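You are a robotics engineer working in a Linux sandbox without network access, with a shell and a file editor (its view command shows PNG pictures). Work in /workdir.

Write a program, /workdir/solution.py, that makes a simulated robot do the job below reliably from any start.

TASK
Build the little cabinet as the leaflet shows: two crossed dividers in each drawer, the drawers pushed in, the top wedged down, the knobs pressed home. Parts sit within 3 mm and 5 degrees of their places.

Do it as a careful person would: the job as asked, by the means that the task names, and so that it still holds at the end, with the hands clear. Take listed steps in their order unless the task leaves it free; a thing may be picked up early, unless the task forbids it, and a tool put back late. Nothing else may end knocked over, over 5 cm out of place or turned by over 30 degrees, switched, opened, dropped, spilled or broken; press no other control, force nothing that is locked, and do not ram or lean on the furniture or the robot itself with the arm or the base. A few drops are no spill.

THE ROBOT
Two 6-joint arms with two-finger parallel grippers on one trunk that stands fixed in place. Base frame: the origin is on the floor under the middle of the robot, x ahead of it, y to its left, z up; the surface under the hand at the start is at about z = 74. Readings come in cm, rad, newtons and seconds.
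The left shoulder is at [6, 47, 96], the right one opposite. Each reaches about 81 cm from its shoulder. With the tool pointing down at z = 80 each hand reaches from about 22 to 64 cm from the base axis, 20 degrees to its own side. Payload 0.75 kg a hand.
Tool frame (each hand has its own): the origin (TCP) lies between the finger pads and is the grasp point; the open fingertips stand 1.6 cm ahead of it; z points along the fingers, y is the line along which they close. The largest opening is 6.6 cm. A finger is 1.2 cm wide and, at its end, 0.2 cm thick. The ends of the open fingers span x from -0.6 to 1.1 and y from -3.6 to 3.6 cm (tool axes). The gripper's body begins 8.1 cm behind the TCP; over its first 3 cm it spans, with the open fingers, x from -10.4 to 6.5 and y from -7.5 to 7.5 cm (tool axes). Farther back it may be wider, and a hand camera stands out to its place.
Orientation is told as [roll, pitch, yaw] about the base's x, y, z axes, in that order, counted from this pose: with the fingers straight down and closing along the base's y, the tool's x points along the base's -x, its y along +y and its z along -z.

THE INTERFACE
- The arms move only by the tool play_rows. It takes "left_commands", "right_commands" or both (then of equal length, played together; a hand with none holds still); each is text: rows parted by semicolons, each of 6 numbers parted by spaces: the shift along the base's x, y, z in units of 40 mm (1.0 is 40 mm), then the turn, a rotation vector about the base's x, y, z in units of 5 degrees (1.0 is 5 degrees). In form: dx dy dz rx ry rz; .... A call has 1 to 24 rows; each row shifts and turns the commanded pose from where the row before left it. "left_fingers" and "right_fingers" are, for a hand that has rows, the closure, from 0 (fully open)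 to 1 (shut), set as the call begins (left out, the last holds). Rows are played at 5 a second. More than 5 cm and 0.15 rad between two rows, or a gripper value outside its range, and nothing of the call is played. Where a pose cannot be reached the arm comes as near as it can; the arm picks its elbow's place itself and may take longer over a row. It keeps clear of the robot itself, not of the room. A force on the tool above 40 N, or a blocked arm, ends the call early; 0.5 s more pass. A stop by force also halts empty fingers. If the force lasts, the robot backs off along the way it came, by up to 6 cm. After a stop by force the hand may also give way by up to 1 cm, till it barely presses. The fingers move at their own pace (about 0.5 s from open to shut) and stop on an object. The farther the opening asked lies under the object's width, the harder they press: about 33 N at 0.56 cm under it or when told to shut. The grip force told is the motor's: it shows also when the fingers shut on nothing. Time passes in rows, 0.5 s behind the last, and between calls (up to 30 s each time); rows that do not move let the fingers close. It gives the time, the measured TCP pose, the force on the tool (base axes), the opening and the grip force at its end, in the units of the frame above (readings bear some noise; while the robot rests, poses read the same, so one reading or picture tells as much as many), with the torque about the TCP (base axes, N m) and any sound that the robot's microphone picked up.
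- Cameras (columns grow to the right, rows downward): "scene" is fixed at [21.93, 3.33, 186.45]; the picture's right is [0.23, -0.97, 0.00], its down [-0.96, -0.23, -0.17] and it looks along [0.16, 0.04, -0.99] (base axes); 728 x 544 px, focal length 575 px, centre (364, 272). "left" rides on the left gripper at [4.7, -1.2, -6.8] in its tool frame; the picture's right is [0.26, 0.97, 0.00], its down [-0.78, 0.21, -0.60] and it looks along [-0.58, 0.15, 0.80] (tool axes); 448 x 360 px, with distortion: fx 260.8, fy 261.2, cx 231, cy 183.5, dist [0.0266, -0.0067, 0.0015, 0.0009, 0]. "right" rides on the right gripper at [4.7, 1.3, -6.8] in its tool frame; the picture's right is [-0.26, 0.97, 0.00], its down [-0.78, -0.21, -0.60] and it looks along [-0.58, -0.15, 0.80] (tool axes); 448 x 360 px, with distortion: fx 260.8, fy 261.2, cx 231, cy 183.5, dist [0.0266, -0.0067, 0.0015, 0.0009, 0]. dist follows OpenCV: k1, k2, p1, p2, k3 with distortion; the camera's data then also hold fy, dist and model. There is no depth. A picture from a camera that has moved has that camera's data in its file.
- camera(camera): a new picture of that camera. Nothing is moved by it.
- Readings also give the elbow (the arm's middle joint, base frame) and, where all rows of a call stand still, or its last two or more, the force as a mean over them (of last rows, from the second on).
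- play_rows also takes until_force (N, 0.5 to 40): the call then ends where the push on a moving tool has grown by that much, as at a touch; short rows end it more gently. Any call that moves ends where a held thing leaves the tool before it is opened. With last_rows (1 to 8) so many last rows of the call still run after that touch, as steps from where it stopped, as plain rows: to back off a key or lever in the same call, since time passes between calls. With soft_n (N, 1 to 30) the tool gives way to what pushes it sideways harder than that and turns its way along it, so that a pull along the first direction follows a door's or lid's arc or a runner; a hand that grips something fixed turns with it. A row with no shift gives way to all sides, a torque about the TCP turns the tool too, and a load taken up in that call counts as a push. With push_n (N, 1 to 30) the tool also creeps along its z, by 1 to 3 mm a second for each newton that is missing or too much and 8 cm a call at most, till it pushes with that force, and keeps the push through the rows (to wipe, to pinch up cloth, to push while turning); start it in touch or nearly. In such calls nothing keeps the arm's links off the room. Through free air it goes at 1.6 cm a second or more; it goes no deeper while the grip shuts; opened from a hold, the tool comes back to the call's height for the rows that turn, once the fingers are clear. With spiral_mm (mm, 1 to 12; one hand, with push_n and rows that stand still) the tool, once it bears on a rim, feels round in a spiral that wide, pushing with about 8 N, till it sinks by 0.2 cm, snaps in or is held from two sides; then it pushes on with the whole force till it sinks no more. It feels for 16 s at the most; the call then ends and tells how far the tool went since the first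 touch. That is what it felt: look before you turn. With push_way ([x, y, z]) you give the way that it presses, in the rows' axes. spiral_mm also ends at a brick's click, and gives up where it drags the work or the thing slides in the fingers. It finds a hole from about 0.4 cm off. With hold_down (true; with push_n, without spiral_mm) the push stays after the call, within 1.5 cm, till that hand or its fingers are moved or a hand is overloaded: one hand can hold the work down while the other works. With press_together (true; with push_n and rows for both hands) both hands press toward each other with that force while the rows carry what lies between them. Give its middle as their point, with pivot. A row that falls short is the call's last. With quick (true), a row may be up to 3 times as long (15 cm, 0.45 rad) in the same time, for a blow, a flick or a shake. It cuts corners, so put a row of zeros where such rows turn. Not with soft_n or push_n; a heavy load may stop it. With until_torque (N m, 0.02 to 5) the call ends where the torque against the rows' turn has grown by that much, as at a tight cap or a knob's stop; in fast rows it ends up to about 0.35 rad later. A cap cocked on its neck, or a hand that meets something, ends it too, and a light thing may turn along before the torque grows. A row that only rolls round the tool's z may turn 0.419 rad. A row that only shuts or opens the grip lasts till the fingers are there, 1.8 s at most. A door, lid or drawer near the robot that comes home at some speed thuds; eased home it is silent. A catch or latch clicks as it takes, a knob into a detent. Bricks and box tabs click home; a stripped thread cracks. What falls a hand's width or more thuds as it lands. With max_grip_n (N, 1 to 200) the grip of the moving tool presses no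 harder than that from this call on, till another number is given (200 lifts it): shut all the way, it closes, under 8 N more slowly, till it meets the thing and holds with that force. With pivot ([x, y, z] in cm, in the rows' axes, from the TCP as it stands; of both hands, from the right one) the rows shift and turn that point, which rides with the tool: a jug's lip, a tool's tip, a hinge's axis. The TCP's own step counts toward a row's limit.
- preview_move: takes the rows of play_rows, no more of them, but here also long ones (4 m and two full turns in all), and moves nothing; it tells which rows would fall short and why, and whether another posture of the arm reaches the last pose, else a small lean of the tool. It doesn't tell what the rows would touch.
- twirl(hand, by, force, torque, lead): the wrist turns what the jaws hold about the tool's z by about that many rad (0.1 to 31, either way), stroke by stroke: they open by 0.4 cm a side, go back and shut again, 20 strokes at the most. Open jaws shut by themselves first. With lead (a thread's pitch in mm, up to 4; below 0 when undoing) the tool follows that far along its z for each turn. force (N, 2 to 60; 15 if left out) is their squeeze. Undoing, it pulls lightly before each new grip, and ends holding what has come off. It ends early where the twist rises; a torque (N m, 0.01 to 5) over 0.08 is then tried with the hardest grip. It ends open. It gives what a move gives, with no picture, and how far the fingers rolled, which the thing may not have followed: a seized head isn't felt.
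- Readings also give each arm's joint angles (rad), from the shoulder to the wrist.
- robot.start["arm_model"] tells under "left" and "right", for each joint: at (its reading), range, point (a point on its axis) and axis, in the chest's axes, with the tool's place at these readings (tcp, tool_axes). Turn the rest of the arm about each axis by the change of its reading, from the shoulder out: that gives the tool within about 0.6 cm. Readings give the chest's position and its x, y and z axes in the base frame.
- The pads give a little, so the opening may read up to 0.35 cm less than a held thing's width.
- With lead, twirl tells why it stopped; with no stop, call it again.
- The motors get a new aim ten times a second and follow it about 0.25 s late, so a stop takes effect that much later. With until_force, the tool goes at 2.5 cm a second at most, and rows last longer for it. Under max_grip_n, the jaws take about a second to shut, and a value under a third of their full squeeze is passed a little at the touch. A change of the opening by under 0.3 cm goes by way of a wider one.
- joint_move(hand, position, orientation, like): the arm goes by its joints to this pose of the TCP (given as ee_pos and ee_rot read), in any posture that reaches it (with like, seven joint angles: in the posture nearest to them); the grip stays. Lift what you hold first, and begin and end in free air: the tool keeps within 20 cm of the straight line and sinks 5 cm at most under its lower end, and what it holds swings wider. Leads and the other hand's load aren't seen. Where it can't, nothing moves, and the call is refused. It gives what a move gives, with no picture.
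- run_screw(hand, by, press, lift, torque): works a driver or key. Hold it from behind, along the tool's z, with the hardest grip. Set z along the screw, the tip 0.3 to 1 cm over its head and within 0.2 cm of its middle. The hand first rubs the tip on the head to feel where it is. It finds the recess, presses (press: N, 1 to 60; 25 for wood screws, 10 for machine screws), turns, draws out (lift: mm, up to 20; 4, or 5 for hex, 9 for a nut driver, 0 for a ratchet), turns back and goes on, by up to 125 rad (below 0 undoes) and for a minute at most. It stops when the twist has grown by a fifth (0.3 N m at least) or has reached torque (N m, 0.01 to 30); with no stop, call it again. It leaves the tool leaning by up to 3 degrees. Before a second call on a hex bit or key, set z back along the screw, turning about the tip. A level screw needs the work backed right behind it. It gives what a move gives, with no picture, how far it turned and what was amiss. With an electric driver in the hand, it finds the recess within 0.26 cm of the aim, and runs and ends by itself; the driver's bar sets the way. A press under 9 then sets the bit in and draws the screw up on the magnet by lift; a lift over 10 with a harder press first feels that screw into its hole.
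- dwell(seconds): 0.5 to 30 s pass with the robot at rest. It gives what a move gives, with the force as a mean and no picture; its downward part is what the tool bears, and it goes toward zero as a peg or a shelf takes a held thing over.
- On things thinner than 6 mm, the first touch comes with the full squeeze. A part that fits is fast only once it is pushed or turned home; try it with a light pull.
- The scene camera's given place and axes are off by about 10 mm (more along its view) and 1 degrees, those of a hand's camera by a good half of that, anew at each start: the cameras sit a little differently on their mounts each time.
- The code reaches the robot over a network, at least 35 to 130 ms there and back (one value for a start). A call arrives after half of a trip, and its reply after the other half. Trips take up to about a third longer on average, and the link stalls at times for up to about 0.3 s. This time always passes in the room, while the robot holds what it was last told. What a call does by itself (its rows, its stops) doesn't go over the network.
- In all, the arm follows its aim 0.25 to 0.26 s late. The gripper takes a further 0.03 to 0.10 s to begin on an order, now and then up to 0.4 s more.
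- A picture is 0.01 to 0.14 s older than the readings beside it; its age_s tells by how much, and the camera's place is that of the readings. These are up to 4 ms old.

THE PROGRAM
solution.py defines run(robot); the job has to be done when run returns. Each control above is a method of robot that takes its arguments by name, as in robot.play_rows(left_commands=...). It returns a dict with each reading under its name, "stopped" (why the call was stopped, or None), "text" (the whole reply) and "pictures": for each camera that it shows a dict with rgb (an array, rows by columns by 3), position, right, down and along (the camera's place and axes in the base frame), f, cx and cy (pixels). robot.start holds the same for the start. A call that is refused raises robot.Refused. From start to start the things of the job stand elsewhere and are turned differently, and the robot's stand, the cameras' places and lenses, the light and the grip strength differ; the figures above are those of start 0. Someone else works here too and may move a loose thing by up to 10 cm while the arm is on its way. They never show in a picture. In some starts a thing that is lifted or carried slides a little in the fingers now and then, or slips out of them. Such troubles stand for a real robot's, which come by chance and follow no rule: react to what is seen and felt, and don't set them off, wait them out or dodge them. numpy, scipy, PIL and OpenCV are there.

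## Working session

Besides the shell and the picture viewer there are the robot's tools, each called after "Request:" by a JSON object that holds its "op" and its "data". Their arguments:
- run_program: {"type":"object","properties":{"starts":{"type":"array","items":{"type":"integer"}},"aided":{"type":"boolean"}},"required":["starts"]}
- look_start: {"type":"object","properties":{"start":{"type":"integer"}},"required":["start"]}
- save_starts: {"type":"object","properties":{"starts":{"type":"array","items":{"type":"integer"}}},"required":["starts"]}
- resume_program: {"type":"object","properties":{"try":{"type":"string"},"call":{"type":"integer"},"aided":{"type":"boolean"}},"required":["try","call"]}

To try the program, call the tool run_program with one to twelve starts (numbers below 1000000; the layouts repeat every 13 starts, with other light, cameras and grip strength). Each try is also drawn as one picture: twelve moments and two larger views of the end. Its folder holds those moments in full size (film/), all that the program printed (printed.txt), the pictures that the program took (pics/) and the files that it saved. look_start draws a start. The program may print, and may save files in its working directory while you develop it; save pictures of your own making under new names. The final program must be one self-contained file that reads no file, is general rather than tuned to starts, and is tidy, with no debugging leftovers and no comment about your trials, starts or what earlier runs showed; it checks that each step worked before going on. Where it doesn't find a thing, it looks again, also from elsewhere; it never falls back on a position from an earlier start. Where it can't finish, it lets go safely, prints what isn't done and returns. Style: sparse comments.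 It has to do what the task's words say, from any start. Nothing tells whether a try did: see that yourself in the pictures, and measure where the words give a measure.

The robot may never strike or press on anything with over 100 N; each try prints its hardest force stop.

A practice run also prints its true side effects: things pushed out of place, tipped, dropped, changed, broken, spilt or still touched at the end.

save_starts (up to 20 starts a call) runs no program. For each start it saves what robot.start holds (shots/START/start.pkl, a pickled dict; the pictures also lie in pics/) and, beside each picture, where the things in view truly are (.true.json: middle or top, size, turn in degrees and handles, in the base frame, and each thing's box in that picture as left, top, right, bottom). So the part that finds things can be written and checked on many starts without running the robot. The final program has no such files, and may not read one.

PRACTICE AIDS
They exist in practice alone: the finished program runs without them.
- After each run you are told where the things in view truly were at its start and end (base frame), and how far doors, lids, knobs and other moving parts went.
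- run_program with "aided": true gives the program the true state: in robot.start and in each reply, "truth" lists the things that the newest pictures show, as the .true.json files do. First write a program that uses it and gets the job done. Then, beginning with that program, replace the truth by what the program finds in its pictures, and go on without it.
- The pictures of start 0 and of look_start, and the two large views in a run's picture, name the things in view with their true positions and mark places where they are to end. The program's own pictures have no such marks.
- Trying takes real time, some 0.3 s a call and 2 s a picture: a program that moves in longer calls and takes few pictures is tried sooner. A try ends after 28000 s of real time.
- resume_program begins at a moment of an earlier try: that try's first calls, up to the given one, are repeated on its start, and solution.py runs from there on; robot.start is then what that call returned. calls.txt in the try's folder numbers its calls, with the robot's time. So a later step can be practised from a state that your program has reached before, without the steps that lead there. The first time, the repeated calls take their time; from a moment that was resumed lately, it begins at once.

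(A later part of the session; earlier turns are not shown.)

```bash
cd /workdir && cat src/j_plan.py src/k_hands.py src/l_job.py
```

```text
STAND_OFF, LIFT, HOVER = 5.0, 2.6, 1.2
HALF_TURN = flat(0, 0, 0, math.pi)


class Grip:
    """A way to hold a part: the tool's pose in the part's axes, the width held, and what speaks against it."""

    def __init__(self, tip, across, ahead, width, spare, cost):
        R = np.column_stack([np.cross(across, ahead), across, ahead])
        self.T, self.width, self.cost = pose(tip - R @ FINGER_TIP, R), width, cost
        self.opening, self.parting = width + spare, width + min(spare, 1.0)


def fan(middles, across, width, most, beyond=1.0, spare=1.6, cost=0.0, down=-EZ):
    """Grips whose tips reach beyond each middle, leant about the line of closing by up to so many degrees."""
    return [Grip(middle + beyond * ahead, flip * across, ahead, width, spare, cost + (lean / 70) ** 2)
            for lean in range(-most, most + 1, 10) for ahead in [rot(across * lean * DEG) @ down]
            for middle in middles for flip in (1, -1)]


class Kind:
    """How parts of one shape are handled: their mass, their grips, and the turns that leave them the same."""

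    def __init__(self, mass, grips, likes=(HALF_TURN,)):
        self.mass, self.grips, self.likes = mass, grips, [np.eye(4), *likes]


SIDE_GRIPS = fan([(0, 0, 12.9)], EY, 1.2, 70) + fan([(0, 0, 14.9)], EX, 4.0, 60, cost=0.3)
KINDS = {
    FOOT: Kind(0.31, fan([(0, y, -0.5) for y in (-8.83, 8.83)], EY, 1.93, 40, 0.8, 0.65)),
    SIDES[1]: Kind(0.11, SIDE_GRIPS, ()),
    SIDES[-1]: Kind(0.11, SIDE_GRIPS, ()),
    BACK: Kind(0.065, fan([(0, 0, 11.6)], EX, 0.6, 60) + fan([(0, y, 11.6) for y in (-2, 2)], EX, 0.6, 60, cost=0.5)),
    TOP: Kind(0.19, fan([(0, 0, 3.3)], EX, 1.6, 50, 1.2)),
    DRAWER: Kind(0.17, fan([(-4.05, y, 2.6) for y in (-1.9, 1.9)], EX, 1.6, 50), ()),
    LONG_DIVIDER: Kind(0.012, fan([(0, y, 2.4) for y in (-1.5, 1.5)], EX, 0.6, 50)),
    SHORT_DIVIDER: Kind(0.008, fan([(0, y, 2.4) for y in (-1.8, 1.8)], EX, 0.6, 50)),
}


class Seat(Frame):
    """Where a part belongs: the way in and its leading point, in its own axes, and its travel from the first touch."""

    def __init__(self, local, parent, depth, lead=(0, 0, 0), way=-EZ):
        super().__init__(local, parent)
        self.depth, self.lead, self.own_way = depth, vec(*lead), way

    @property
    def way(self):
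        return self.T[:3, :3] @ self.own_way

    def short_by(self, distance):
        return moved(self.T, -distance * self.way)


class Plan:
    def __init__(self, cost, arm, grip, like, short):
        self.cost, self.arm, self.grip, self.like, self.short = cost, arm, grip, like, short


class Planner(Survey):
    """Chooses the hand and the grip with which a part can be both taken and placed."""

    def room(self, arm, qs, gap, skip=()):
        """The cost of how near the hand comes to things; infinite if it would touch."""
        least = self.clearance(arm, qs, gap, skip=skip, alone=True).min()
        return math.inf if least < 0.12 else 2 * math.exp(-least / 0.25)

    def room_at(self, arm, thing, T, qs, gap):
        """The same, with the thing standing at another pose."""
        local, parent = thing.local, thing.parent
        thing.put(T)
        cost = self.room(arm, qs, gap)
        thing.local, thing.parent = local, parent
        return cost

    def plan(self, thing, seat, start=None, shorts=(0.0,), arms=None):
        """The best plan that takes the thing from its start to the seat, or so far short of it; None if none."""
        kind, start = KINDS[thing.shape], thing.T if start is None else start
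        options = []
        for arm, grip in itertools.product(arms or self.arms, kind.grips):
            for short in shorts:
                T = seat.short_by(short) @ grip.T
                placing = arm.reach(T, backed(T, 4), seat.short_by(seat.depth + HOVER) @ grip.T)
                for like in kind.likes if placing else ():
                    T = start @ like @ grip.T
                    taking = arm.reach(T, backed(T, STAND_OFF), moved(T, LIFT * EZ))
                    if taking:
                        cost = grip.cost + strain(placing) + strain(taking) + 0.3 * short + 0.1 * abs(taking[0][5] - placing[0][5])
                        options.append((Plan(cost, arm, grip, like, short), taking, placing))
        best, known = None, {}
        for plan, taking, placing in sorted(options, key=lambda option: option[0].cost)[:150]:
            if best and best.cost < plan.cost:
                break
            key = plan.arm, plan.grip, plan.short
            if key not in known:
                known[key] = (self.room_at(plan.arm, thing, seat.short_by(plan.short), placing[:2], plan.grip.parting)
                              + self.room(plan.arm, placing[2:], plan.grip.width, [thing]))
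            plan.cost += known[key]
            if plan.cost < math.inf:
                plan.cost += self.room_at(plan.arm, thing, start, taking[:2], plan.grip.opening)
            if plan.cost < (best.cost if best else math.inf):
                best = plan
        return best
class Hands(Planner):
    """Takes parts, feels them into their seats and lets them go."""

    def unsure(self, thing, shift, turn):
        """Allows that the thing has moved, in the ways that are open to it."""
        holder = next((arm for arm in self.arms if arm.held is thing), None)
        if holder:
            tip = inv(thing.local) @ pose(FINGER_TIP - EZ)
            covariance = spread_about(tip, (shift, 0.1 * shift, shift), (0.2 * turn, turn, 0.2 * turn))
        elif thing.parent is None:
            covariance = lying(thing.T, shift, turn)
        else:
            covariance = spread(0.5 * shift, 0.5 * turn)
        self.belief.loosen(thing, covariance)

    def confirm(self, things, *arms):
        """Looks, and widens the search till the things are found in the pictures."""
        matches = self.look(*arms)
        for widening in ((0.4, 0.08), (1.2, 0.25), None):
            lost = [thing for thing in things if matches.get(thing, 0) < 0.5]
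            if not lost:
                return
            if widening is None:
                raise Trouble(f"the {lost[0].name} is not where it was")
            for thing in lost:
                self.unsure(thing, *widening)
            matches = self.learn(self.views)

    def check_hold(self, arm):
        if not -0.45 < arm.gap - arm.grip.width < 0.3:
            raise Trouble(f"the {arm.held.name} is not held")

    def grasp(self, thing, plan):
        arm, grip = plan.arm, plan.grip

        def target():
            return thing.T @ plan.like @ grip.T
        self.travel(arm, arm.solve(backed(target(), STAND_OFF)), grip.opening)
        for _ in range(3):
            self.unsure(thing, 0.06, 0.01)
            self.confirm([thing], arm)
            if norm(backed(target(), STAND_OFF)[:3, 3] - arm.tool.place) < 0.8:
                break
            self.slide(arm, backed(target(), STAND_OFF))
        self.follow(arm, self.line(arm, backed(target(), STAND_OFF), backed(target(), 1), 1.0)
                    + self.line(arm, backed(target(), 1), target(), 0.5))
        self.settle(arm, target(), 0.13)
        self.rest(arm, 0, 3)
        slip = inv(arm.tool.T) @ target() @ pose(FINGER_TIP)
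        thing.put(arm.tool.T @ pose(slip[:3, 3] * (1, 0, 1), rot(EY * rotvec(slip[:3, :3])[1]))
                  @ inv(grip.T @ pose(FINGER_TIP)), arm.tool)
        self.belief.reset(thing, spread_about(grip.T @ pose(FINGER_TIP), (0.1, 0.05, 0.1), (0.015, 0.02, 0.015)))
        arm.held, arm.grip = thing, grip
        self.check_hold(arm)

    def pick(self, thing, plan):
        self.grasp(thing, plan)
        plan.arm.load = KINDS[thing.shape].mass
        self.slide(plan.arm, moved(plan.arm.tool.T, LIFT * EZ), 0.6)
        self.check_hold(plan.arm)

    def release(self, arm, parent, T=None):
        thing, arm.load = arm.held, 0.0
        self.rest(arm, rows=1)
        thing.put(thing.T if T is None else T, parent)
        self.rest(arm, arm.grip.parting, 1)
        arm.held = None
        self.slide(arm, backed(arm.tool.T, 4), 0.8)

    def carrying(self, arm, T):
        """The tool's pose that brings the held thing to a pose."""
        return T @ inv(arm.held.local)

    def lag(self, arm, seat):
        """How far the held thing is short of its seat, and how far beside its way."""
        off = apply(inv(seat.T) @ arm.held.T, seat.lead) - seat.lead
        along = off @ seat.own_way
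        return -along, off - along * seat.own_way

    def approach(self, arm, seat, watched=False):
        """Carries the held thing to just before its seat and lines it up by sight."""
        self.travel(arm, arm.solve(self.carrying(arm, seat.short_by(seat.depth + HOVER))))
        self.check_hold(arm)
        self.unsure(arm.held, 0.1, 0.03)
        self.unsure(seat.root, 0.05, 0.005)
        self.confirm([arm.held, seat.parent], arm)
        if watched:
            point = apply(seat.short_by(seat.depth), seat.lead)
            own = unit(point - arm.camera.place)
            if self.observe(self.other(arm), [arm.held, seat.parent], point, liking=lambda along: -2 * abs(along @ own)):
                self.look(self.other(arm))
                return self.arms
        return [arm]

    def peck(self, arm, seat, eyes, play=0.07, tries=12):
        """Dips the held thing toward its seat, each time where a hit is likeliest, till it enters."""
        errors = self.rng.standard_t(3, (300, 3)) * 0.05 * (1 - np.abs(seat.own_way))
        odds, offset = np.ones(len(errors)), np.zeros(3)
        kinship = np.exp(-np.sum((errors[:, None] - errors) ** 2, 2) / (2 * play ** 2))

        def aim(short):
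            return self.carrying(arm, seat.short_by(short) @ pose(offset))
        for attempt in range(tries):
            self.slide(arm, aim(seat.depth + 0.4), 0.5)
            if attempt % 3 == 1:
                self.unsure(arm.held, 0.04, 0.015)
                self.unsure(seat.root, 0.05, 0.005)
                self.confirm([arm.held], *eyes)
            self.settle(arm, aim(seat.depth + 0.4), 0.09, apply(arm.held.local, seat.lead), 2)
            self.follow(arm, self.line(arm, aim(seat.depth + 0.4), aim(seat.depth - 0.55), 0.35))
            self.check_hold(arm)
            short, beside = self.lag(arm, seat)
            if short < seat.depth - 0.25:
                return
            odds *= 1 - 0.75 * np.all(np.abs(beside - errors) < play, 1)
            offset = errors[np.argmax(kinship @ odds)]
        raise Trouble(f"the {arm.held.name} does not enter")

    def drive(self, arm, seat, short=0.0, force=3.0):
        """Pushes the entered thing on along its way, rocking it where it sticks."""
        offset = self.lag(arm, seat)[1].clip(-0.1, 0.1)

        def aim(distance):
            return self.carrying(arm, seat.short_by(distance) @ pose(offset))
        self.slide(arm, aim(short - 0.15), 0.5)
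        for attempt in range(5):
            self.check_hold(arm)
            left = self.lag(arm, seat)[0]
            if left < short + 0.12:
                return
            point = apply(arm.held.T, seat.lead)
            self.follow(arm, [arm.joints(moved(aim(max(short - 0.1, left - 0.4 * k)), self.rng.normal(0, 0.1, 3),
                                               self.rng.normal(0, 0.012, 3), point)) for k in range(6)],
                        force=seat.way * force * (attempt + 1) / 2)
        if self.lag(arm, seat)[0] > short + 0.3:
            raise Trouble(f"the {arm.held.name} sticks")

    def mount(self, thing, seat, shorts=(0.0,), watched=False):
        """Takes a part to its seat; gives the plan that it followed."""
        plan = self.plan(thing, seat, shorts=shorts)
        if plan is None:
            raise Trouble(f"no grip brings the {thing.name} to its place")
        arm = plan.arm
        self.pick(thing, plan)
        self.peck(arm, seat, self.approach(arm, seat, watched))
        self.drive(arm, seat, plan.short)
        self.release(arm, seat.parent, seat.short_by(plan.short))
        self.belief.reset(thing, spread_about(pose(seat.lead), 0.12, 0.015))
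        self.confirm([thing], arm)
        return plan

    def shift(self, thing, seat, plan):
        """Takes a part to another place on the table."""
        arm = plan.arm
        self.pick(thing, plan)
        self.unsure(thing, 0.1, 0.05)
        self.confirm([thing], arm)
        self.travel(arm, arm.solve(self.carrying(arm, seat.short_by(HOVER))))
        self.check_hold(arm)
        self.confirm([thing], arm)
        self.slide(arm, self.carrying(arm, seat.short_by(0.4)), 0.5)
        self.settle(arm, self.carrying(arm, seat.short_by(0.4)), 0.2)
        self.slide(arm, self.carrying(arm, seat.short_by(-0.2)), 0.25)
        self.release(arm, None, moved(seat.T, (thing.place - seat.place) * (1, 1, 0)))
        self.belief.reset(thing, lying(thing.T, 0.3, 0.05, 0.02, 0.002))
        self.confirm([thing], arm)
BUILDING_ROOM = Shape([((-7, 8), (-10.1, 10.1), (-2.2, 17)), ((-18, 0), (-7.5, 7.5), (-0.6, 13))])


class Job(Hands):
    """The leaflet's steps."""

    def named(self, name):
        return next(thing for thing in self.things if thing.name == name)

    def gaps_at(self, shape, poses, things):
        """The least distance of a shape from the things, at each pose."""
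        points = shape.skin(1.2)
        cloud = np.array([apply(T, points) for T in poses])
        return least_gap(cloud, np.zeros(len(points)), things, False)

    def sites(self, foot, things):
        """Poses of the foot at which there is room to build, the handiest first."""
        places = [vec(x, y, yaw * DEG) for x in np.arange(38, 53, 2.0) for y in np.arange(-6, 15, 1.0)
                  for yaw in range(-20, 21, 10)]
        poses = [flat(x, y, TABLE + FOOT_HEIGHT, yaw) for x, y, yaw in places]
        gaps = self.gaps_at(BUILDING_ROOM, poses, things)
        costs = [((x - 42) / 6) ** 2 + ((y - 1) / 5) ** 2 + ((yaw - 0.05) / 0.25) ** 2 + 4 * math.exp(-max(gap, 0) / 0.8)
                 for (x, y, yaw), gap in zip(places, gaps)]
        return [poses[k] for k in np.argsort(costs) if gaps[k] > 0.3]

    def set_foot(self):
        foot = self.named("foot")
        for site in self.sites(foot, self.obstacles([foot]))[:12]:
            plan = self.plan(foot, Seat(site, None, 0.0))
            if plan:
                return self.shift(foot, Seat(site, None, 0.0), plan)
        raise Trouble("the foot cannot be moved to a place with room to build")

    def set_side(self, sign):
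        self.mount(self.all_of(SIDES[sign])[0], Seat(pose((0, sign * SIDE_Y, 0)), self.named("foot"), TENON_DEPTH,
                                                     (0, 0, -TENON_DEPTH)), watched=True)

    def set_back(self):
        self.mount(self.named("back"), Seat(pose((GROOVE_X, 0, 0)), self.named("foot"), SIDE_HEIGHT), watched=True)

    def set_divider(self, drawer, shape):
        divider = next(thing for thing in self.all_of(shape) if thing.root.shape is not DRAWER)
        yaw = 0.0 if shape is LONG_DIVIDER else math.pi / 2
        self.mount(divider, Seat(flat(CROSSING_X, 0, DRAWER_FLOOR, yaw), drawer, DRAWER_HEIGHT - DRAWER_FLOOR))

    def set_drawer(self, drawer, level):
        seat = Seat(pose((-0.6, 0, RUNNER_TOPS[level] + 0.1)), self.named("foot"), 9.85, (DRAWER_HALF, 0, 1.8), EX)
        return self.mount(drawer, seat, shorts=(0.0, 2.0, 3.5, 4.3, 5.0), watched=True)

    def set_top(self):
        self.mount(self.named("top"), Seat(pose((0, 0, SIDE_HEIGHT)), self.named("foot"), TENON_TOP - SIDE_HEIGHT), watched=True)

    def begin(self):
        self.find_mounts()
        for arm in self.arms:
            self.place_joints(arm, PARKED[arm.side])
        view = self.find_large_parts()
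        self.table, leaflet = table_and_leaflet(view, self.things)
        if leaflet:
            self.fixtures.append(Frame(np.eye(4), None, leaflet))
        self.spots = dark_spots(view, self.things, self.table)
```

```bash
cd /workdir && cat dev.py x_dev.py x1.py mock.py dims.py t9.py show.py build.py; ls runs shots v | head -100
```

```text
import pickle,json,glob,sys,os,time
import numpy as np
np.set_printoptions(precision=3,suppress=True,linewidth=170)
for _f in sorted(glob.glob('/workdir/src/*.py')):
    exec(compile(open(_f).read(),_f,'exec'))
def loadpic(f):
    f=f.replace('.png','')
    p=json.load(open(f+'.json'));p['rgb']=cv2.imread(f+'.png')[:,:,::-1].copy();return p
def start(s): return pickle.load(open(f'/workdir/shots/{s}/start.pkl','rb'))
def truth(s):
    seen={}
    for c in ['scene','left','right']:
        for t in json.load(open(f'/workdir/shots/{s}/pics/000_{c}.true.json'))['things']: seen[(t['name'],tuple(t['centre']))]=t
    return [seen[k] for k in sorted(seen)]
def draw(v,shown,things=None,sc=1.4,step=4,col=(255,0,0)):
    im=cv2.resize(np.ascontiguousarray(v.rgb[:,:,::-1]),None,fx=sc,fy=sc,interpolation=cv2.INTER_CUBIC)
    o=Outline(v,shown,shown if things is None else things,(),step)
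    for p in (o.pixels+0.5)*sc-0.5: cv2.circle(im,(int(p[0]*16),int(p[1]*16)),10,col,-1,cv2.LINE_AA,4)
    return im[::-1,::-1].copy() if v.size[0]<500 else im
def grid(ims,cols,out='/workdir/v/a.png'):
    ims=list(ims)
    while len(ims)%cols: ims.append(ims[0]*0)
    cv2.imwrite(out,np.vstack([np.hstack(ims[i:i+cols]) for i in range(0,len(ims),cols)]))
def label(im,t):
    cv2.putText(im,str(t),(5,18),0,0.5,(0,255,255),1);return im
def true_world(s):
    W=[];tr=truth(s)
    for t in tr:
        x,y,z=t['centre'];a=(t['yaw']+90)*DEG;n=t['name']
        if n=='cabinet foot': W.append(Frame(flat(x,y,76.2,a),None,FOOT,'foot'))
        if n=='cabinet top': W.append(Frame(flat(x,y,74,a),None,TOP,'top'))
        if n=='drawer box': W.append(Frame(flat(x,y,74,a),None,DRAWER,'drawer'))
        if n=='cabinet back':
            R=Frame(flat(x,y+6.2,74),None,PANEL_RACK,'rack');W.append(R)
            W+=[Frame(pose((0,6,2.2)),R,SIDES[1],'sideL'),Frame(pose((0,-1,2.2)),R,SIDES[-1],'sideR'),Frame(pose((0,-6.0,0.55),rot(EX*0.037)@rot(EZ*-math.pi/2)),R,BACK,'back')]
    x,y,z=[t for t in tr if t['name']=='long divider'][0]['centre']
    R=Frame(flat(x+11.22,y,74),None,DIVIDER_RACK,'drack');W.append(R)
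    W+=[Frame(pose((-11.22+4.5*i,0,0.6)),R,(LONG_DIVIDER,SHORT_DIVIDER)[i%2],'div') for i in range(6)]
    return W
def scatter(x,y,title='',w=300,h=220,c=None,yl=None,line=False):
    im=np.full((h,w,3),255,np.uint8);x=np.array(x,float);y=np.array(y,float)
    x0,x1=x.min(),x.max()+1e-9;y0,y1=yl or (y.min(),y.max()+1e-9)
    P=np.c_[10+(x-x0)/(x1-x0)*(w-20),h-20-(y-y0)/(y1-y0)*(h-40)].astype(int)
    col=np.zeros((len(x),3)) if c is None else cv2.applyColorMap((255*(np.array(c,float)-np.min(c))/(np.ptp(np.array(c,float))+1e-9)).astype(np.uint8)[:,None],cv2.COLORMAP_JET)[:,0]
    for p,k in zip(P,col): cv2.circle(im,tuple(map(int,p)),2,tuple(map(int,k)),-1)
    if line: cv2.polylines(im,[P.astype(np.int32)],False,(0,0,0))
    cv2.putText(im,f'{title} y[{y0:.3g},{y1:.3g}]',(3,12),0,0.4,(0,0,200),1);cv2.putText(im,f'x[{x0:.3g},{x1:.3g}]',(3,h-4),0,0.4,(0,0,200),1)
    cv2.rectangle(im,(0,0),(w-1,h-1),(150,150,150));return im
exec(open('/workdir/x_dev.py').read())
def crop(v,p,half=30,sc=10,things=(),gamma=0.55,step=1.5):
    c=np.round(v.project(np.array(p,float))).astype(int)
    M=np.array([[sc,0,(half-c[0]+0.5)*sc-0.5],[0,sc,(half-c[1]+0.5)*sc-0.5]],float)
    im=cv2.warpAffine(np.ascontiguousarray(v.rgb[:,:,::-1]),M,(int(2*half*sc),)*2,flags=cv2.INTER_CUBIC)
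    im=(255*(im/255.)**gamma).astype(np.uint8)
    if things:
        o=Outline(v,things,things,(),step)
        for q in o.pixels@M[:,:2].T+M[:,2]: cv2.circle(im,(int(q[0]*16),int(q[1]*16)),16,(255,0,0),-1,cv2.LINE_AA,4)
    return im[::-1,::-1].copy()
import pickle, os, sys, time, traceback, io
np.set_printoptions(precision=2, suppress=True, linewidth=200)
_G = globals()
def _names():
    N = {}
    for k, v in list(_G.items()):
        if isinstance(v, Shape) or (isinstance(v, type) and v.__module__ == Shape.__module__): N.setdefault(id(v), k)
    for k in ('SIDES', 'FINGERS'):
        for s in (1, -1): N[id(_G[k][s])] = f'{k}[{s}]'
    return N
def save_state(obj, f, robot=None):
    N = _names()
    class P(pickle.Pickler):
        def persistent_id(self, o):
            if o is robot and o is not None: return 'ROBOT'
            return N.get(id(o))
    with open(f, 'wb') as h: P(h, 4).dump(obj)
def load_state(f, robot=None):
    class U(pickle.Unpickler):
        def persistent_load(self, k): return robot if k == 'ROBOT' else eval(k, _G)
    return U(open(f, 'rb')).load()
def _vget(self):
    d = dict(self.__dict__); d.pop('image'); d['_maps'] = {}; return d
def _vset(self, d):
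    self.__dict__.update(d)
    self.image = cv2.GaussianBlur(self.rgb.astype(np.float32), (0, 0), 0.7)
    self.image *= 110 / max(50.0, float(np.percentile(self.image, 65)))
View.__getstate__, View.__setstate__ = _vget, _vset
def overlay(v, things, sc=1.4, step=4):
    im = cv2.resize(np.ascontiguousarray(v.rgb[:, :, ::-1]), None, fx=sc, fy=sc, interpolation=cv2.INTER_CUBIC)
    o = Outline(v, things, things, (), step)
    for p in (o.pixels + 0.5) * sc - 0.5: cv2.circle(im, (int(p[0] * 16), int(p[1] * 16)), 9, (255, 0, 0), -1, cv2.LINE_AA, 4)
    return im[::-1, ::-1].copy() if v.size[0] < 500 else im
def log(*a):
    with open('log.txt', 'a') as f: print(*a, file=f)
def start_number():
    try: return int(os.getcwd().split('start')[-1].split('/')[0].split('_')[0])
    except Exception: return None
class Dev(Job):
    n = 0; calls = 0; t = 0.0; last = {}
    def take(self, reply):
        self.calls += 1; self.t = reply['time']; self.last = {k: v for k, v in reply.items() if k not in ('pictures', 'arm_model')}
        txt = reply.get('text', '')
        if reply.get('stopped') or any(w in txt.lower() for w in ('sound', 'click', 'thud', 'heard')):
            log('   !!', self.calls - 1, reply.get('stopped'), [l for l in txt.splitlines() if not l.startswith(('left_', 'right_', 'chest', 'time'))])
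        return super().take(reply)
    def view(self, arm=None):
        self.calls += 1
        return super().view(arm)
    def say(self, *a): log('%5.0f c%-4d' % (self.t, self.calls - 1), *a)
    def learn(self, views, near=False):
        self.n += 1; t = time.process_time()
        keep = getattr(self, 'views', None); self.views = views
        save_state(self, f'k{self.n:03d}.pkl', self.robot)
        before = {x: x.T for x in self.things}
        m = super().learn(views, near)
        for k, v in enumerate(views):
            im = overlay(v, self.things); cv2.putText(im, f'{self.n} t={self.t:.0f}', (5, 18), 0, 0.5, (0, 255, 255), 1)
            cv2.imwrite(f'o{self.n:03d}{"abc"[k]}.jpg', im)
        who = ''.join('L' if v.frame is self.left.camera else 'R' if v.frame is self.right.camera else 'S' for v in views)
        self.say(f' look {self.n}{who} {time.process_time() - t:.1f}s', ' '.join('%s %.2f(%.1f)' % (x.name.replace(' ', '_')[:8], s, 10 * np.linalg.norm(
            apply(x.T, x.shape.corners) - apply(before[x], x.shape.corners), axis=1).max()) for x, s in m.items()))
        return m
    def force(self, arm): return np.array(self.last[arm.side + '_ft_force'])
    def lag(self, arm, seat):
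        s, b = super().lag(arm, seat)
        self.say('   lag %.2f (depth %.2f)' % (s, seat.depth), 'beside mm', 10 * b, 'turn deg', rotvec((inv(seat.T) @ arm.held.T)[:3, :3]) / DEG, 'F', self.force(arm), 'gap', arm.gap)
        return s, b
    def grasp(self, thing, plan):
        T = thing.T @ plan.like @ plan.grip.T
        self.say('GRASP', thing.name, plan.arm.side, 'cost %.2f lean %.0f short %.1f' % (plan.cost, math.acos(min(1, -T[2, 2])) / DEG, plan.short), 'tip', apply(plan.grip.T, FINGER_TIP), 'z', plan.grip.T[:3, 2], 'x', plan.grip.T[:3, 0])
        super().grasp(thing, plan)
        self.say('  closed gap', plan.arm.gap, 'grip', self.last[plan.arm.side + '_gripper_force'])
    def confirm(self, things, *arms):
        super().confirm(things, *arms)
        for arm in self.arms:
            if arm.held in things:
                D = arm.held.local @ arm.grip.T @ pose(FINGER_TIP)
                self.say('   in hand mm', 10 * (D[:3, 3] - FINGER_TIP), 'deg', rotvec(D[:3, :3]) / DEG, 'gap', arm.gap)
    def step(self, name, f, *a):
        t = self.t; self.say('=====', name)
        try:
            r = f(*a); print(name, 'ok %.0fs' % (self.t - t), end='; '); self.checkpoint(name); return True
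        except Trouble as e:
            print(name, 'TROUBLE', e, end='; '); self.say('TROUBLE', e); return False
        except Exception:
            print(name, 'CRASH', traceback.format_exc()[-600:]); log(traceback.format_exc()); return False
    def checkpoint(self, name):
        save_state(self, f'cp_{self.calls - 1:04d}_{name.replace(" ", "_")}.pkl', self.robot)
    def snap(self, arm, tag):
        v = self.view(arm); self.views = [v]; save_state(self, f's_{tag}.pkl', self.robot)
        cv2.imwrite(f's_{tag}.jpg', overlay(v, self.things))
def run(robot):
    j = Dev(robot); print(os.getcwd(), os.path.exists('/workdir/dev.py'))
    if not j.step('begin', j.begin): return
    log(j.spots)
    if not j.step('survey', j.find_arm_errors): return
    for a in j.arms: log(a.side, a.zero / DEG)
    D = sorted(j.all_of(DRAWER), key=lambda d: d.place[0])
    foot = j.named('foot')
    kind = 'A' if abs(foot.place[0] - 45) < 1.6 and abs(foot.place[1] - 7) < 2 else 'C' if foot.place[0] > 48 else 'B'
    log('kind', kind, foot.place)
    if kind == 'A':
        j.step('foot', j.set_foot) and j.step('sideL', j.set_side, 1) and j.step('sideR', j.set_side, -1)
        for k, h in enumerate((-25, 0, 25)):
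            w = rot(EZ * h * DEG) @ rot(EY * 20 * DEG) @ EX
            if j.observe(j.left if h <= 0 else j.right, [foot], foot.place + 6 * EZ, 17, lambda a: 15 * a @ w): j.snap(j.left if h <= 0 else j.right, f'carcass{k}')
    if kind == 'B':
        for d in D[:2]:
            for sh in (LONG_DIVIDER, SHORT_DIVIDER):
                if not j.step('div', j.set_divider, d, sh): return
    if kind == 'C':
        arm = j.right
        for k, (xy, yaw) in enumerate(j.spots[:5]):
            if xy[1] > 5: continue
            p = vec(*xy, TABLE + 1)
            h0 = math.atan2(*(p - SHOULDER['right'])[1::-1])
            for i, (h, dip) in enumerate(((0, 60), (-1, 25), (1, 25))):
                w = rot(EZ * (h0 + h)) @ rot(EY * dip * DEG) @ EX
                probe = Frame(pose(p), None, KNOB)
                if j.observe(arm, [probe], p, 13, lambda a: 15 * a @ w):
                    j.look(arm); j.snap(arm, f'small{k}_{i}')
        j.park(arm)
        j.travel(j.right, j.right.solve(pose((36, -2, 98), tool_axes(1.2, 0.3))))
        for i, (h, dip, gap) in enumerate(((-90, 10, 6.6), (-90, 10, 0), (-30, 10, 0), (-30, 10, 6.6), (-140, 15, 1.2))):
            j.rest(j.right, gap, 3)
            w = rot(EZ * h * DEG) @ rot(EY * dip * DEG) @ EX
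            probe = Frame(j.right.tool.T, None, PALM)
            if j.observe(j.left, [probe], apply(j.right.tool.T, (0, 0, -8)), 26, lambda a: 15 * a @ w): j.snap(j.left, f'hand{i}')
        j.park(j.left)
        top = j.named('top'); seat = Seat(top.T.copy(), None, 0.0)
        j.step('top', lambda: j.shift(top, seat, j.plan(top, seat)))
        j.park(j.right)
        seat = Seat(D[0].T.copy(), None, 0.0)
        j.step('drawer', lambda: j.shift(D[0], seat, j.plan(D[0], seat)))
exec(open('/workdir/dev.py').read())
class FakeRobot:
    def __init__(s,n): s.start=start(n)
class Mock(Job):
    verbose=True
    def __init__(s,n):
        s.n=n;s.t=0;s.calls=0;s.pics=0;s.worst=9;s.trace=[]
        super().__init__(FakeRobot(n))
    def place_joints(s,arm,T):
        arm.q=inverse(arm.side,T);arm.refresh();s.t+=2
    def follow(s,arm,qs,gap=None,force=(0,0,0)):
        s.t+=0.2*len(qs)+0.6;s.calls+=1
        if gap is not None:
            arm.gap=gap if gap>0 else s._w
        arm.q=np.array(qs[-1]);arm.refresh()
    def grasp(s,thing,plan):
        s._w=plan.grip.width
        if s.verbose:
            T=thing.T@plan.like@plan.grip.T
            print('   ',thing.name,plan.arm.side,'cost %.2f lean %.0f short %.1f'%(plan.cost,math.acos(-T[2,2])/DEG,plan.short),'tip',apply(plan.grip.T,FINGER_TIP),'z',plan.grip.T[:3,2],'x',plan.grip.T[:3,0])
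        super().grasp(thing,plan)
    def look(s,*arms):
        s.pics+=len(arms);s.views=[];return {t:1.0 for t in s.things}
    def setup(s):
        for arm in s.arms: s.place_joints(arm,PARKED[arm.side])
        n=s.n
        for t in truth(n):
            x,y,z=t['centre'];a=(t['yaw']+90)*DEG;nm=t['name']
            M=None
            if nm=='cabinet foot': M=single(FOOT,'foot')
            if nm=='cabinet top': M=single(TOP,'top')
            if nm=='drawer box': M=single(DRAWER,'drawer')
            if nm=='cabinet back': M=panel_rack();y+=6.2;a=0
            if M:
                M[0].local=flat(x,y,0,a)@M[0].local
                for m in M: s.add(m,spread(0.1,0.01))
        x,y,z=[t for t in truth(n) if t['name']=='long divider'][0]['centre']
        M=divider_rack();M[0].local=flat(x+11.22,y,74)
        for m in M: s.add(m,spread(0.1,0.01))
        edge=s.named('panel rack').place[0]-27.3
        s.table=(FIELD[...,0]>edge)&(FIELD[...,1]>-45)&(FIELD[...,0]<75)
        s.fixtures.append(Frame(np.eye(4),None,Shape(pieces=[[(x+0.25*r,y,74+r) for x,y in((67,0),(67,45),(80,0),(80,45)) for r in(0,30)]])))
if __name__=='__main__':
  for n in map(int,sys.argv[1:]):
    m=Mock(n);m.setup();print('start',n,[ (t.name,t.place[:2].round(0).tolist(),round(yaw_of(t.T)/DEG)) for t in m.things if t.parent is None])
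    D=sorted(m.all_of(DRAWER),key=lambda d:d.place[0])
    steps=[('survey',lambda:None),('foot',m.set_foot),('sideL',lambda:m.set_side(1)),('sideR',lambda:m.set_side(-1)),('back',m.set_back)]
    steps+=[('div',lambda d=d,sh=sh:m.set_divider(d,sh)) for d in D for sh in(LONG_DIVIDER,SHORT_DIVIDER)]
    def dr(k):
        m.set_drawer(D[k],k);D[k].local=pose((-0.6,0,RUNNER_TOPS[k]))
    steps+=[('drawer',lambda k=k:dr(k)) for k in range(3)]+[('top',m.set_top)]
    for name,f in steps:
        t=time.time();t0=m.t
        try: f()
        except Trouble as e: print('  !!',name,e);break
        print('  ',name,'cpu %.1f sim %.0f'%(time.time()-t,m.t-t0),m.named('foot').place[:2] if name=='foot' else '',round(yaw_of(m.named('foot').T)/DEG) if name=='foot' else '')
    print('total',m.t,m.calls,m.pics)
exec(open('/workdir/dev.py').read())
from scipy.spatial import cKDTree
def fit_dims(cases,make,p0,sig,rounds=(4,3,2,2,1.5),step=2.5):
    """cases: (view, thing, others, prior). make(p, thing)-> Shape"""
    p=np.array(p0,float);p0=p.copy();W0=np.diag(1/np.array(sig,float)**2*np.ones(len(p)))
    origin=[c[1].local for c in cases]
    for reach in rounds:
        H=W0.copy();g=W0@(p0-p);parts=[]
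        shapes=lambda q:{k:make(q,k) for k in {c[1].name for c in cases}}
        S0=shapes(p);SK=[shapes(p+0.02*e) for e in np.eye(len(p))]
        for (v,t,others,prior),org in zip(cases,origin):
            t.shape=S0[t.name];o=Outline(v,[t],[t]+others,[t],step)
            if len(o.pixels)<5: parts.append(None);continue
            off,st=o.view.crossings(o.pixels,o.along,int(reach+0.5))
            w=np.clip((st-1.5)/9,0,1)/(1+(off/(0.5*reach))**2)**2;k=w.argmax(1);r=np.arange(len(k));w=w[r,k];off=off[r,k].clip(-9,9)
            n=o.along[:,::-1]*(-1,1);J=[]
            for S in SK:
                t.shape=S[t.name];o2=Outline(v,[t],[t],(),0.8)
                f=lambda o:np.c_[o.pixels,3*(o.along[:,0]**2-o.along[:,1]**2),6*o.along[:,0]*o.along[:,1],o.points*10]
                d,i=cKDTree(f(o2)).query(f(o));J.append(np.where(d<2,np.sum((o2.pixels[i]-o.pixels)*n,1)/0.02,0))
            t.shape=S0[t.name];J=np.array(J).T;A=o.across;Wp=np.linalg.inv(prior)
            Haa=A.T@(A*w[:,None])+Wp;Hap=A.T@(J*w[:,None]);ga=A.T@(w*off)+Wp@t.twist_to(org)
            H+=J.T@(J*w[:,None])-Hap.T@np.linalg.solve(Haa,Hap);g+=J.T@(w*off)-Hap.T@np.linalg.solve(Haa,ga)
            parts.append((Haa,Hap,ga))
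        d=np.linalg.solve(H,g);p+=d
        for c,pt in zip(cases,parts):
            if pt: c[1].nudge(np.linalg.solve(pt[0],pt[2]-pt[1]@d))
    for c in cases: c[1].shape=make(p,c[1].name)
    print(np.round(p,3),'+-',np.sqrt(np.diag(np.linalg.inv(H))))
    return p
exec(open('dims.py').read())
def wedge(p,name=None):
    L,w,h0,h1,c=p
    return convex_shape([(x,y,z) for y in(-w/2,w/2) for x,z in((-L/2,0),(-L/2,h0),(L/2-c,h1+(h0-h1)*c/L),(L/2,h1-c),(L/2,0))])
def knob(p,name=None):
    R,hh,c,rn,rc,rp,lp,H=p
    return turned_shape([(-H+lp,0),(-H+lp,R-c),(-H+lp+c,R),(-H+lp+hh,R),(-H+lp+hh,rn),(-0.1,rc),(0,rc),(0,rp),(lp,rp),(lp,0)],24)
ims=[];cases=[]
p0=[4.6,1.2,1.35,0.85,0.1]
for tag,pl in(('2_0',(47.3,-37.9,-6+180)),('2_1',(47.3,-37.9,-6+180)),('2_2',(47.3,-37.9,-6+180)),('2_0',(47.1,-33.1,-88+180)),('2_2',(47.1,-33.1,-88+180)),('0_0',(47.1,-33.1,92)),('0_1',(47.1,-33.1,92)),('0_2',(47.1,-33.1,92))):
    j=load_state(f'runs/009_start0/s_small{tag}.pkl');v=j.views[0]
    t=Frame(flat(pl[0],pl[1],74,pl[2]*DEG),None,wedge(p0),'w')
    f=Fit([v],[t],[t],[t],lying(t.T,0.5,0.05,0.02,0.002),2).search(3,2000);print(tag,f.overall(),t.place,yaw_of(t.T)/DEG)
    cases.append((v,t,[],lying(t.T,0.3,0.05,0.03,0.003)))
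fit_dims(cases,wedge,p0,0.2)
ims+=[crop(v,t.place,60,3.75,[t]) for v,t,*_ in cases[:4]]
cases=[];p0=[1.1,1.1,0.1,0.6,0.8,0.4,1.0,3.0]
for tag,pl in(('3_0',(36,-42.3)),('3_1',(36,-42.3)),('3_2',(36,-42.3)),('1_1',(51,-24)),('1_0',(51,-24)),('1_2',(51,-24))):
    j=load_state(f'runs/009_start0/s_small{tag}.pkl');v=j.views[0]
    t=Frame(pose((*pl,75.0),rot(EY*math.pi/2)),None,knob(p0),'k')
    f=Fit([v],[t],[t],[t],lying(t.T,0.5,0.001,0.02,0.002),2).search(3,2000);print(tag,f.overall(),t.place)
    cases.append((v,t,[],lying(t.T,0.3,0.001,0.15,0.003)))
p=fit_dims(cases,knob,p0,[.2]*7+[0.01]);print([c[1].place[2]-p[6] for c in cases])
ims+=[crop(v,t.place+EZ*0.5,37.5,6,[t]) for v,t,*_ in cases[:4]]
grid(ims,4)
import sys,cv2,numpy as np,glob
d=sys.argv[1];cols=int(sys.argv[2]);ims=[]
for n in sys.argv[3:]:
    fs=sorted(glob.glob(f'{d}/o{int(n):03d}*.jpg')) if n.isdigit() else sorted(glob.glob(f'{d}/{n}'))
    for f in fs: ims.append(cv2.resize(cv2.imread(f),(627,504)))
while len(ims)%cols: ims.append(ims[0]*0)
cv2.imwrite('/workdir/v/a.png',np.vstack([np.hstack(ims[i:i+cols]) for i in range(0,len(ims),cols)]))
import sys
files=sys.argv[1:]
out='\n\n'.join(open(f if f.endswith('.py') else f'/workdir/src/{f}.py').read().strip('\n')+'\n' for f in files)
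open('/workdir/solution.py','w').write(out)
compile(out,'solution.py','exec')
print(len(out.splitlines()),'lines')
runs:
002_start1
003_start0
004_start4
005_start4
006_start10
006_start2
006_start4
007_start15
007_start4
008_start0
008_start2
008_start4
009_start0
009_start2
009_start4

shots:
0
1
10
11
12
2
3
4
5
6
7
8
9

v:
T.pkl
a.png
all0.png
all1.png
all2.png
all3.png
b.png
c.png
finger.pkl
kin10.pkl
kin2.pkl
kin4.pkl
left.png
right.png
```

View /workdir/start0/pics/000_scene.png

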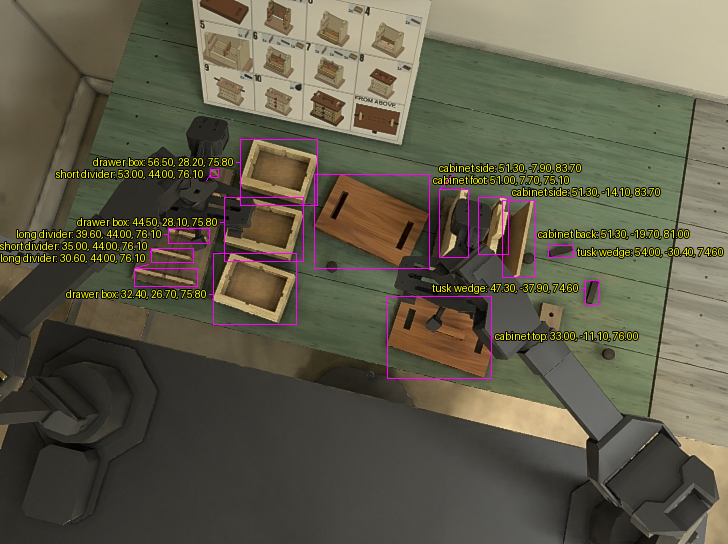

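```bash
cd /workdir && ls runs/009_start2 | head -100; cat runs/009_start2/log.txt | tail -70; python3 -c "
import json
for t in json.load(open('shots/0/pics/000_scene.true.json'))['things']: print(t)
"
```

```text
calls.txt
cp_0003_begin.pkl
cp_0025_survey.pkl
cp_0041_foot.pkl
cp_0061_sideL.pkl
cp_0110_sideR.pkl
film
film.png
k001.pkl
k002.pkl
k003.pkl
k004.pkl
k005.pkl
k006.pkl
k007.pkl
k008.pkl
k009.pkl
k010.pkl
k011.pkl
k012.pkl
k013.pkl
k014.pkl
k015.pkl
k016.pkl
k017.pkl
k018.pkl
k019.pkl
k020.pkl
k021.pkl
k022.pkl
k023.pkl
k024.pkl
k025.pkl
log.txt
o001a.jpg
o002a.jpg
o003a.jpg
o004a.jpg
o005a.jpg
o006a.jpg
o007a.jpg
o008a.jpg
o009a.jpg
o010a.jpg
o011a.jpg
o012a.jpg
o013a.jpg
o014a.jpg
o015a.jpg
o016a.jpg
o017a.jpg
o018a.jpg
o019a.jpg
o020a.jpg
o021a.jpg
o022a.jpg
o023a.jpg
o024a.jpg
o025a.jpg
pics
printed.txt
s_carcass0.jpg
s_carcass0.pkl
s_carcass1.jpg
s_carcass1.pkl
s_carcass2.jpg
s_carcass2.pkl
solution.py
    0 c0    ===== begin
    5 c3     look 1S 0.1s drawer 0.90(6.3) drawer 0.89(5.7) drawer 0.89(5.4) top 0.91(5.8) foot 0.93(5.5) panel_ra 0.88(5.0) left_sid 0.94(4.8) right_si 0.79(4.8) back 0.57(5.4) divider_ 0.84(6.8) long_div 0.94(6.8) short_di 0.97(6.7) long_div 0.93(6.6) short_di 0.99(6.6) long_div 0.93(6.5) short_di 0.95(6.4) block 0.75(5.5)
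[(array([63.5 , 10.25]), np.float64(2.0943951023931953)), (array([ 45.75, -23.75]), None), (array([ 60.5, -33.5]), None), (array([ 63.5, -24.5]), np.float64(0.2617993877991494)), (array([ 53. , -42.5]), None)]
    5 c3    ===== survey
   12 c5     look 2R 1.0s top 0.87(13.4) foot 0.94(13.7) panel_ra 0.90(13.6) left_sid 0.66(13.5) right_si 0.82(13.3) back 0.17(13.3) block 0.48(13.1)
   17 c7     look 3R 0.8s drawer 0.83(1.0) drawer 0.83(1.0) drawer 0.74(1.1) top 0.90(0.8) foot 0.93(0.8) panel_ra 0.70(1.2) left_sid 0.77(1.5) divider_ 0.75(1.3) long_div 0.82(1.2) short_di 0.88(1.1) long_div 0.97(1.2) short_di 0.92(1.2) long_div 0.82(1.3) short_di 0.83(1.3)
   23 c9     look 4R 0.3s top 0.83(0.5) foot 0.62(0.9) panel_ra 0.87(0.9) left_sid 0.78(0.8) right_si 0.66(1.2) back 0.78(3.0) block 0.53(1.0)
   30 c12    look 5R 0.2s top 0.85(1.8) foot 0.91(1.6) panel_ra 0.70(1.9) left_sid 0.87(1.8) right_si 0.85(1.9) block 0.59(2.0)
   39 c15    look 6R 0.1s drawer 0.71(3.0) top 0.84(2.1) panel_ra 0.59(2.5) left_sid 0.58(2.4) right_si 0.74(2.2) back 0.44(2.6)
   44 c17    look 7L 0.7s drawer 0.89(3.1) drawer 0.81(3.4) drawer 0.75(3.6) foot 0.85(2.9) divider_ 0.76(3.9) short_di 0.87(3.6) long_div 0.87(3.8) short_di 0.90(3.8) long_div 0.82(3.8)
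   47 c19    look 8L 0.6s drawer 0.92(0.3) drawer 0.94(0.2) drawer 0.69(0.4) top 0.80(0.4) foot 0.86(0.3) panel_ra 0.77(0.3) left_sid 0.78(0.3) right_si 0.58(0.3) back 0.37(0.3) block 0.53(0.4)
   54 c21    look 9L 0.2s drawer 0.80(2.6) drawer 0.74(2.7) divider_ 0.85(3.2) long_div 0.86(2.8) short_di 0.91(2.9) long_div 0.88(3.0) short_di 0.90(3.1) long_div 0.90(3.2) short_di 0.91(3.2)
   57 c23    look 10L 0.2s drawer 0.90(0.3) drawer 0.81(0.3) foot 0.80(0.3) divider_ 0.71(0.2) long_div 0.84(0.3)
   60 c25    look 11L 0.0s drawer 0.81(0.2) drawer 0.90(0.3) foot 0.68(0.2) divider_ 0.82(0.2)
left [ 0.19 -0.07 -0.27  0.03  2.06  2.01]
right [-0.67 -0.02 -0.24  3.38  1.2   0.92]
kind A [44.98  6.92 76.2 ]
   60 c25   ===== foot
   60 c25   GRASP foot left cost 1.21 lean 0 short 0.0 tip [ 0.    8.83 -1.3 ] z [ 0.  0. -1.] x [-1.  0.  0.]
   67 c27    look 12L 0.2s drawer 0.75(0.1) drawer 0.74(0.1) drawer 0.68(0.1) foot 0.73(0.5)
   73 c31     closed gap 1.91 grip 31.4
   74 c33    look 13L 0.2s drawer 0.43(0.2) drawer 0.70(0.2) drawer 0.69(0.2) foot 0.81(1.3)
   74 c33      in hand mm [-0.3   0.09 -0.88] deg [-0.38  0.28 -0.06] gap 1.91
   76 c35    look 14L 0.1s drawer 0.91(0.1) drawer 0.64(0.1) drawer 0.84(0.1) foot 0.79(0.2)
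   76 c35      in hand mm [-0.29  0.09 -0.91] deg [-0.42  0.3  -0.05] gap 1.91
   82 c41    look 15L 0.3s drawer 0.76(0.4) drawer 0.66(0.5) drawer 0.72(0.5) foot 0.75(1.2)
   82 c41   ===== sideL
   82 c41   GRASP left side left cost 1.82 lean 60 short 0.0 tip [ 0.   -0.87 14.4 ] z [ 0.   -0.87 -0.5 ] x [ 0.   -0.5   0.87]
   87 c43    look 16L 0.4s top 0.80(0.1) foot 0.69(0.2) panel_ra 0.63(0.1) left_sid 0.81(0.2) right_si 0.71(0.1) back 0.26(0.1) block 0.66(0.1)
   92 c46     closed gap 3.93 grip 31.4
   97 c49    look 17L 0.2s drawer 0.87(0.0) drawer 0.69(0.0) top 0.77(0.1) foot 0.74(0.1) panel_ra 0.90(0.1) left_sid 0.83(1.0) right_si 0.66(0.1) block 0.48(0.1)
   97 c49      in hand mm [-0.38  0.09  0.76] deg [-0.02  0.06 -0.13] gap 3.93
  104 c52    look 18R 0.2s drawer 0.72(0.1) drawer 0.58(0.1) drawer 0.56(0.2) foot 0.81(0.2) left_sid 0.65(1.1) divider_ 0.20(0.2) long_div 0.87(0.2) short_di 0.71(0.2) long_div 0.57(0.2) short_di 0.63(0.2)
  108 c56      lag 0.91 (depth 1.50) beside mm [-0.57  0.88  0.  ] turn deg [ 0.03  0.14 -0.04] F [ 0.2 -0.1  0.8] gap 3.93
  108 c56      lag 0.91 (depth 1.50) beside mm [-0.57  0.88  0.  ] turn deg [ 0.03  0.14 -0.04] F [ 0.2 -0.1  0.8] gap 3.93
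  110 c57      lag 0.03 (depth 1.50) beside mm [-0.41 -1.13  0.  ] turn deg [-0.38  0.06 -0.01] F [-0.9  0.9  4. ] gap 3.93
  113 c61    look 19L 0.2s drawer 0.90(0.1) drawer 0.74(0.1) top 0.77(0.1) foot 0.79(0.1) panel_ra 0.95(0.1) left_sid 0.83(0.8)
  113 c61   ===== sideR
  113 c61   GRASP right side right cost 0.54 lean 20 short 0.0 tip [ 0.34  0.   11.96] z [ 0.34  0.   -0.94] x [ 0.94 -0.    0.34]
  123 c64    look 20R 0.2s top 0.84(0.1) foot 0.51(0.1) panel_ra 0.98(0.1) left_sid 0.69(0.1) right_si 0.70(0.3) back 0.48(0.2)
  127 c66     closed gap 1.16 grip 30.5
  131 c69    look 21R 0.2s top 0.65(0.1) foot 0.92(0.2) panel_ra 0.72(0.1) left_sid 0.55(1.1) right_si 0.72(2.4)
  131 c69      in hand mm [-2.2  -0.04  0.88] deg [-0.06 -0.26  0.15] gap 1.16
  134 c71      lag 1.32 (depth 1.50) beside mm [0.72 0.81 0.  ] turn deg [ 0.16 -0.16 -0.11] F [-0.9  1.9  3. ] gap 1.16
  135 c73    look 22R 0.1s top 0.71(0.0) foot 0.87(0.1) panel_ra 0.74(0.0) left_sid 0.53(0.1) right_si 0.72(1.0)
  135 c73      in hand mm [-2.28 -0.09  0.88] deg [ 0.12 -0.56  0.17] gap 1.16
  138 c76      lag 1.30 (depth 1.50) beside mm [0.76 0.7  0.  ] turn deg [ 0.21 -0.14 -0.04] F [-0.1  0.1  2.6] gap 1.16
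  141 c79      lag 1.25 (depth 1.50) beside mm [0.29 0.09 0.  ] turn deg [ 0.1  -0.08 -0.19] F [-0.8 -1.   4.8] gap 1.16
  145 c83      lag 1.27 (depth 1.50) beside mm [0.71 0.54 0.  ] turn deg [ 0.16 -0.2  -0.06] F [-0.9  0.7  3.1] gap 1.16
  146 c85    look 23R 0.1s top 0.66(0.0) foot 0.97(0.1) panel_ra 0.70(0.0) left_sid 0.52(0.2) right_si 0.71(1.3)
  146 c85      in hand mm [-2.34 -0.11  0.87] deg [ 0.26 -0.97  0.17] gap 1.16
  150 c88      lag 1.48 (depth 1.50) beside mm [ 2.6  -0.27  0.  ] turn deg [ 0.2  -0.41  0.02] F [-0.3  1.5  7.7] gap 1.16
  154 c92      lag 1.50 (depth 1.50) beside mm [2.31 1.87 0.  ] turn deg [ 0.37 -0.53  0.31] F [-0.9  3.3  8.8] gap 1.17
  157 c96      lag 1.49 (depth 1.50) beside mm [ 1.13 -0.29  0.  ] turn deg [ 0.08 -0.36 -0.02] F [-0.9  1.3  3.7] gap 1.16
  158 c98    look 24R 0.1s top 0.71(0.0) foot 0.95(0.1) panel_ra 0.73(0.0) left_sid 0.54(0.2) right_si 0.50(2.9)
  158 c98      in hand mm [-2.01 -0.06  0.39] deg [-0.2  -2.11  0.21] gap 1.16
  161 c101     lag 1.50 (depth 1.50) beside mm [ 0.83 -0.04  0.  ] turn deg [ 0.2  -0.31 -0.1 ] F [-0.5  0.4  4.2] gap 1.16
  165 c105     lag 1.11 (depth 1.50) beside mm [1.1  1.19 0.  ] turn deg [ 0.22 -0.33  0.27] F [0.8 1.  0.5] gap 1.16
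  165 c105     lag 1.11 (depth 1.50) beside mm [1.1  1.19 0.  ] turn deg [ 0.22 -0.33  0.27] F [0.8 1.  0.5] gap 1.16
  166 c106     lag 0.04 (depth 1.50) beside mm [1.36 1.68 0.  ] turn deg [ 0.14 -0.18  0.07] F [-0.6  1.1  1.3] gap 1.16
  170 c110   look 25R 0.4s top 0.65(0.1) foot 0.84(0.2) panel_ra 0.61(0.1) left_sid 0.54(0.2) right_si 0.76(0.7)
{'name': 'cabinet foot', 'centre': [51.0, 7.7, 75.1], 'size': [19.6, 12.2, 2.2], 'yaw': 78.0, 'tilt': 0, 'foot_top_z': [74.0, 76.2], 'box': [314, 174, 429, 268]}
{'name': 'cabinet side', 'centre': [51.3, -7.9, 83.7], 'size': [1.9, 11.2, 18.1], 'yaw': -90.0, 'tilt': 0, 'foot_top_z': [74.7, 92.8], 'box': [439, 189, 468, 257]}
{'name': 'cabinet side', 'centre': [51.3, -14.1, 83.7], 'size': [1.9, 11.2, 18.1], 'yaw': -90.0, 'tilt': 0, 'foot_top_z': [74.7, 92.8], 'box': [478, 197, 508, 254]}
{'name': 'cabinet back', 'centre': [51.3, -19.7, 81.0], 'size': [14.0, 0.6, 12.9], 'yaw': 0.0, 'tilt': 2, 'foot_top_z': [74.5, 87.4], 'box': [502, 200, 534, 277]}
{'name': 'cabinet top', 'centre': [33.0, -11.1, 76.0], 'size': [19.6, 12.2, 4.0], 'yaw': -95.0, 'tilt': 0, 'foot_top_z': [74.0, 78.0], 'box': [387, 296, 491, 378]}
{'name': 'tusk wedge', 'centre': [54.0, -30.4, 74.6], 'size': [4.6, 1.2, 1.3], 'yaw': -61.0, 'tilt': 0, 'foot_top_z': [74.0, 75.3], 'box': [548, 245, 573, 257]}
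{'name': 'tusk wedge', 'centre': [47.3, -37.9, 74.6], 'size': [4.6, 1.2, 1.3], 'yaw': -6.0, 'tilt': 0, 'foot_top_z': [74.0, 75.3], 'box': [585, 280, 599, 304]}
{'name': 'drawer box', 'centre': [32.4, 26.7, 75.8], 'size': [13.0, 3.6, 9.7], 'yaw': -96.0, 'tilt': 90, 'foot_top_z': [74.0, 77.6], 'box': [213, 253, 296, 324]}
{'name': 'long divider', 'centre': [30.6, 44.0, 76.1], 'size': [11.7, 0.6, 3.0], 'yaw': -90.0, 'tilt': 0, 'foot_top_z': [74.6, 77.6], 'box': [134, 268, 197, 286]}
{'name': 'short divider', 'centre': [35.0, 44.0, 76.1], 'size': [7.7, 0.6, 3.0], 'yaw': -90.0, 'tilt': 0, 'foot_top_z': [74.6, 77.6], 'box': [151, 248, 193, 262]}
{'name': 'drawer box', 'centre': [44.5, 28.1, 75.8], 'size': [13.0, 3.6, 9.7], 'yaw': -91.0, 'tilt': 90, 'foot_top_z': [74.0, 77.6], 'box': [224, 197, 303, 261]}
{'name': 'long divider', 'centre': [39.6, 44.0, 76.1], 'size': [11.7, 0.6, 3.0], 'yaw': -90.0, 'tilt': 0, 'foot_top_z': [74.6, 77.6], 'box': [168, 228, 209, 243]}
{'name': 'short divider', 'centre': [44.0, 44.0, 76.1], 'size': [7.7, 0.6, 3.0], 'yaw': -90.0, 'tilt': 0, 'foot_top_z': [74.6, 77.6]}
{'name': 'drawer box', 'centre': [56.5, 28.2, 75.8], 'size': [13.0, 3.6, 9.7], 'yaw': -92.0, 'tilt': 90, 'foot_top_z': [74.0, 77.6], 'box': [240, 139, 317, 205]}
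{'name': 'long divider', 'centre': [48.6, 44.0, 76.1], 'size': [11.7, 0.6, 3.0], 'yaw': -90.0, 'tilt': 0, 'foot_top_z': [74.6, 77.6]}
{'name': 'short divider', 'centre': [53.0, 44.0, 76.1], 'size': [7.7, 0.6, 3.0], 'yaw': -90.0, 'tilt': 0, 'foot_top_z': [74.6, 77.6], 'box': [210, 169, 218, 177]}
```

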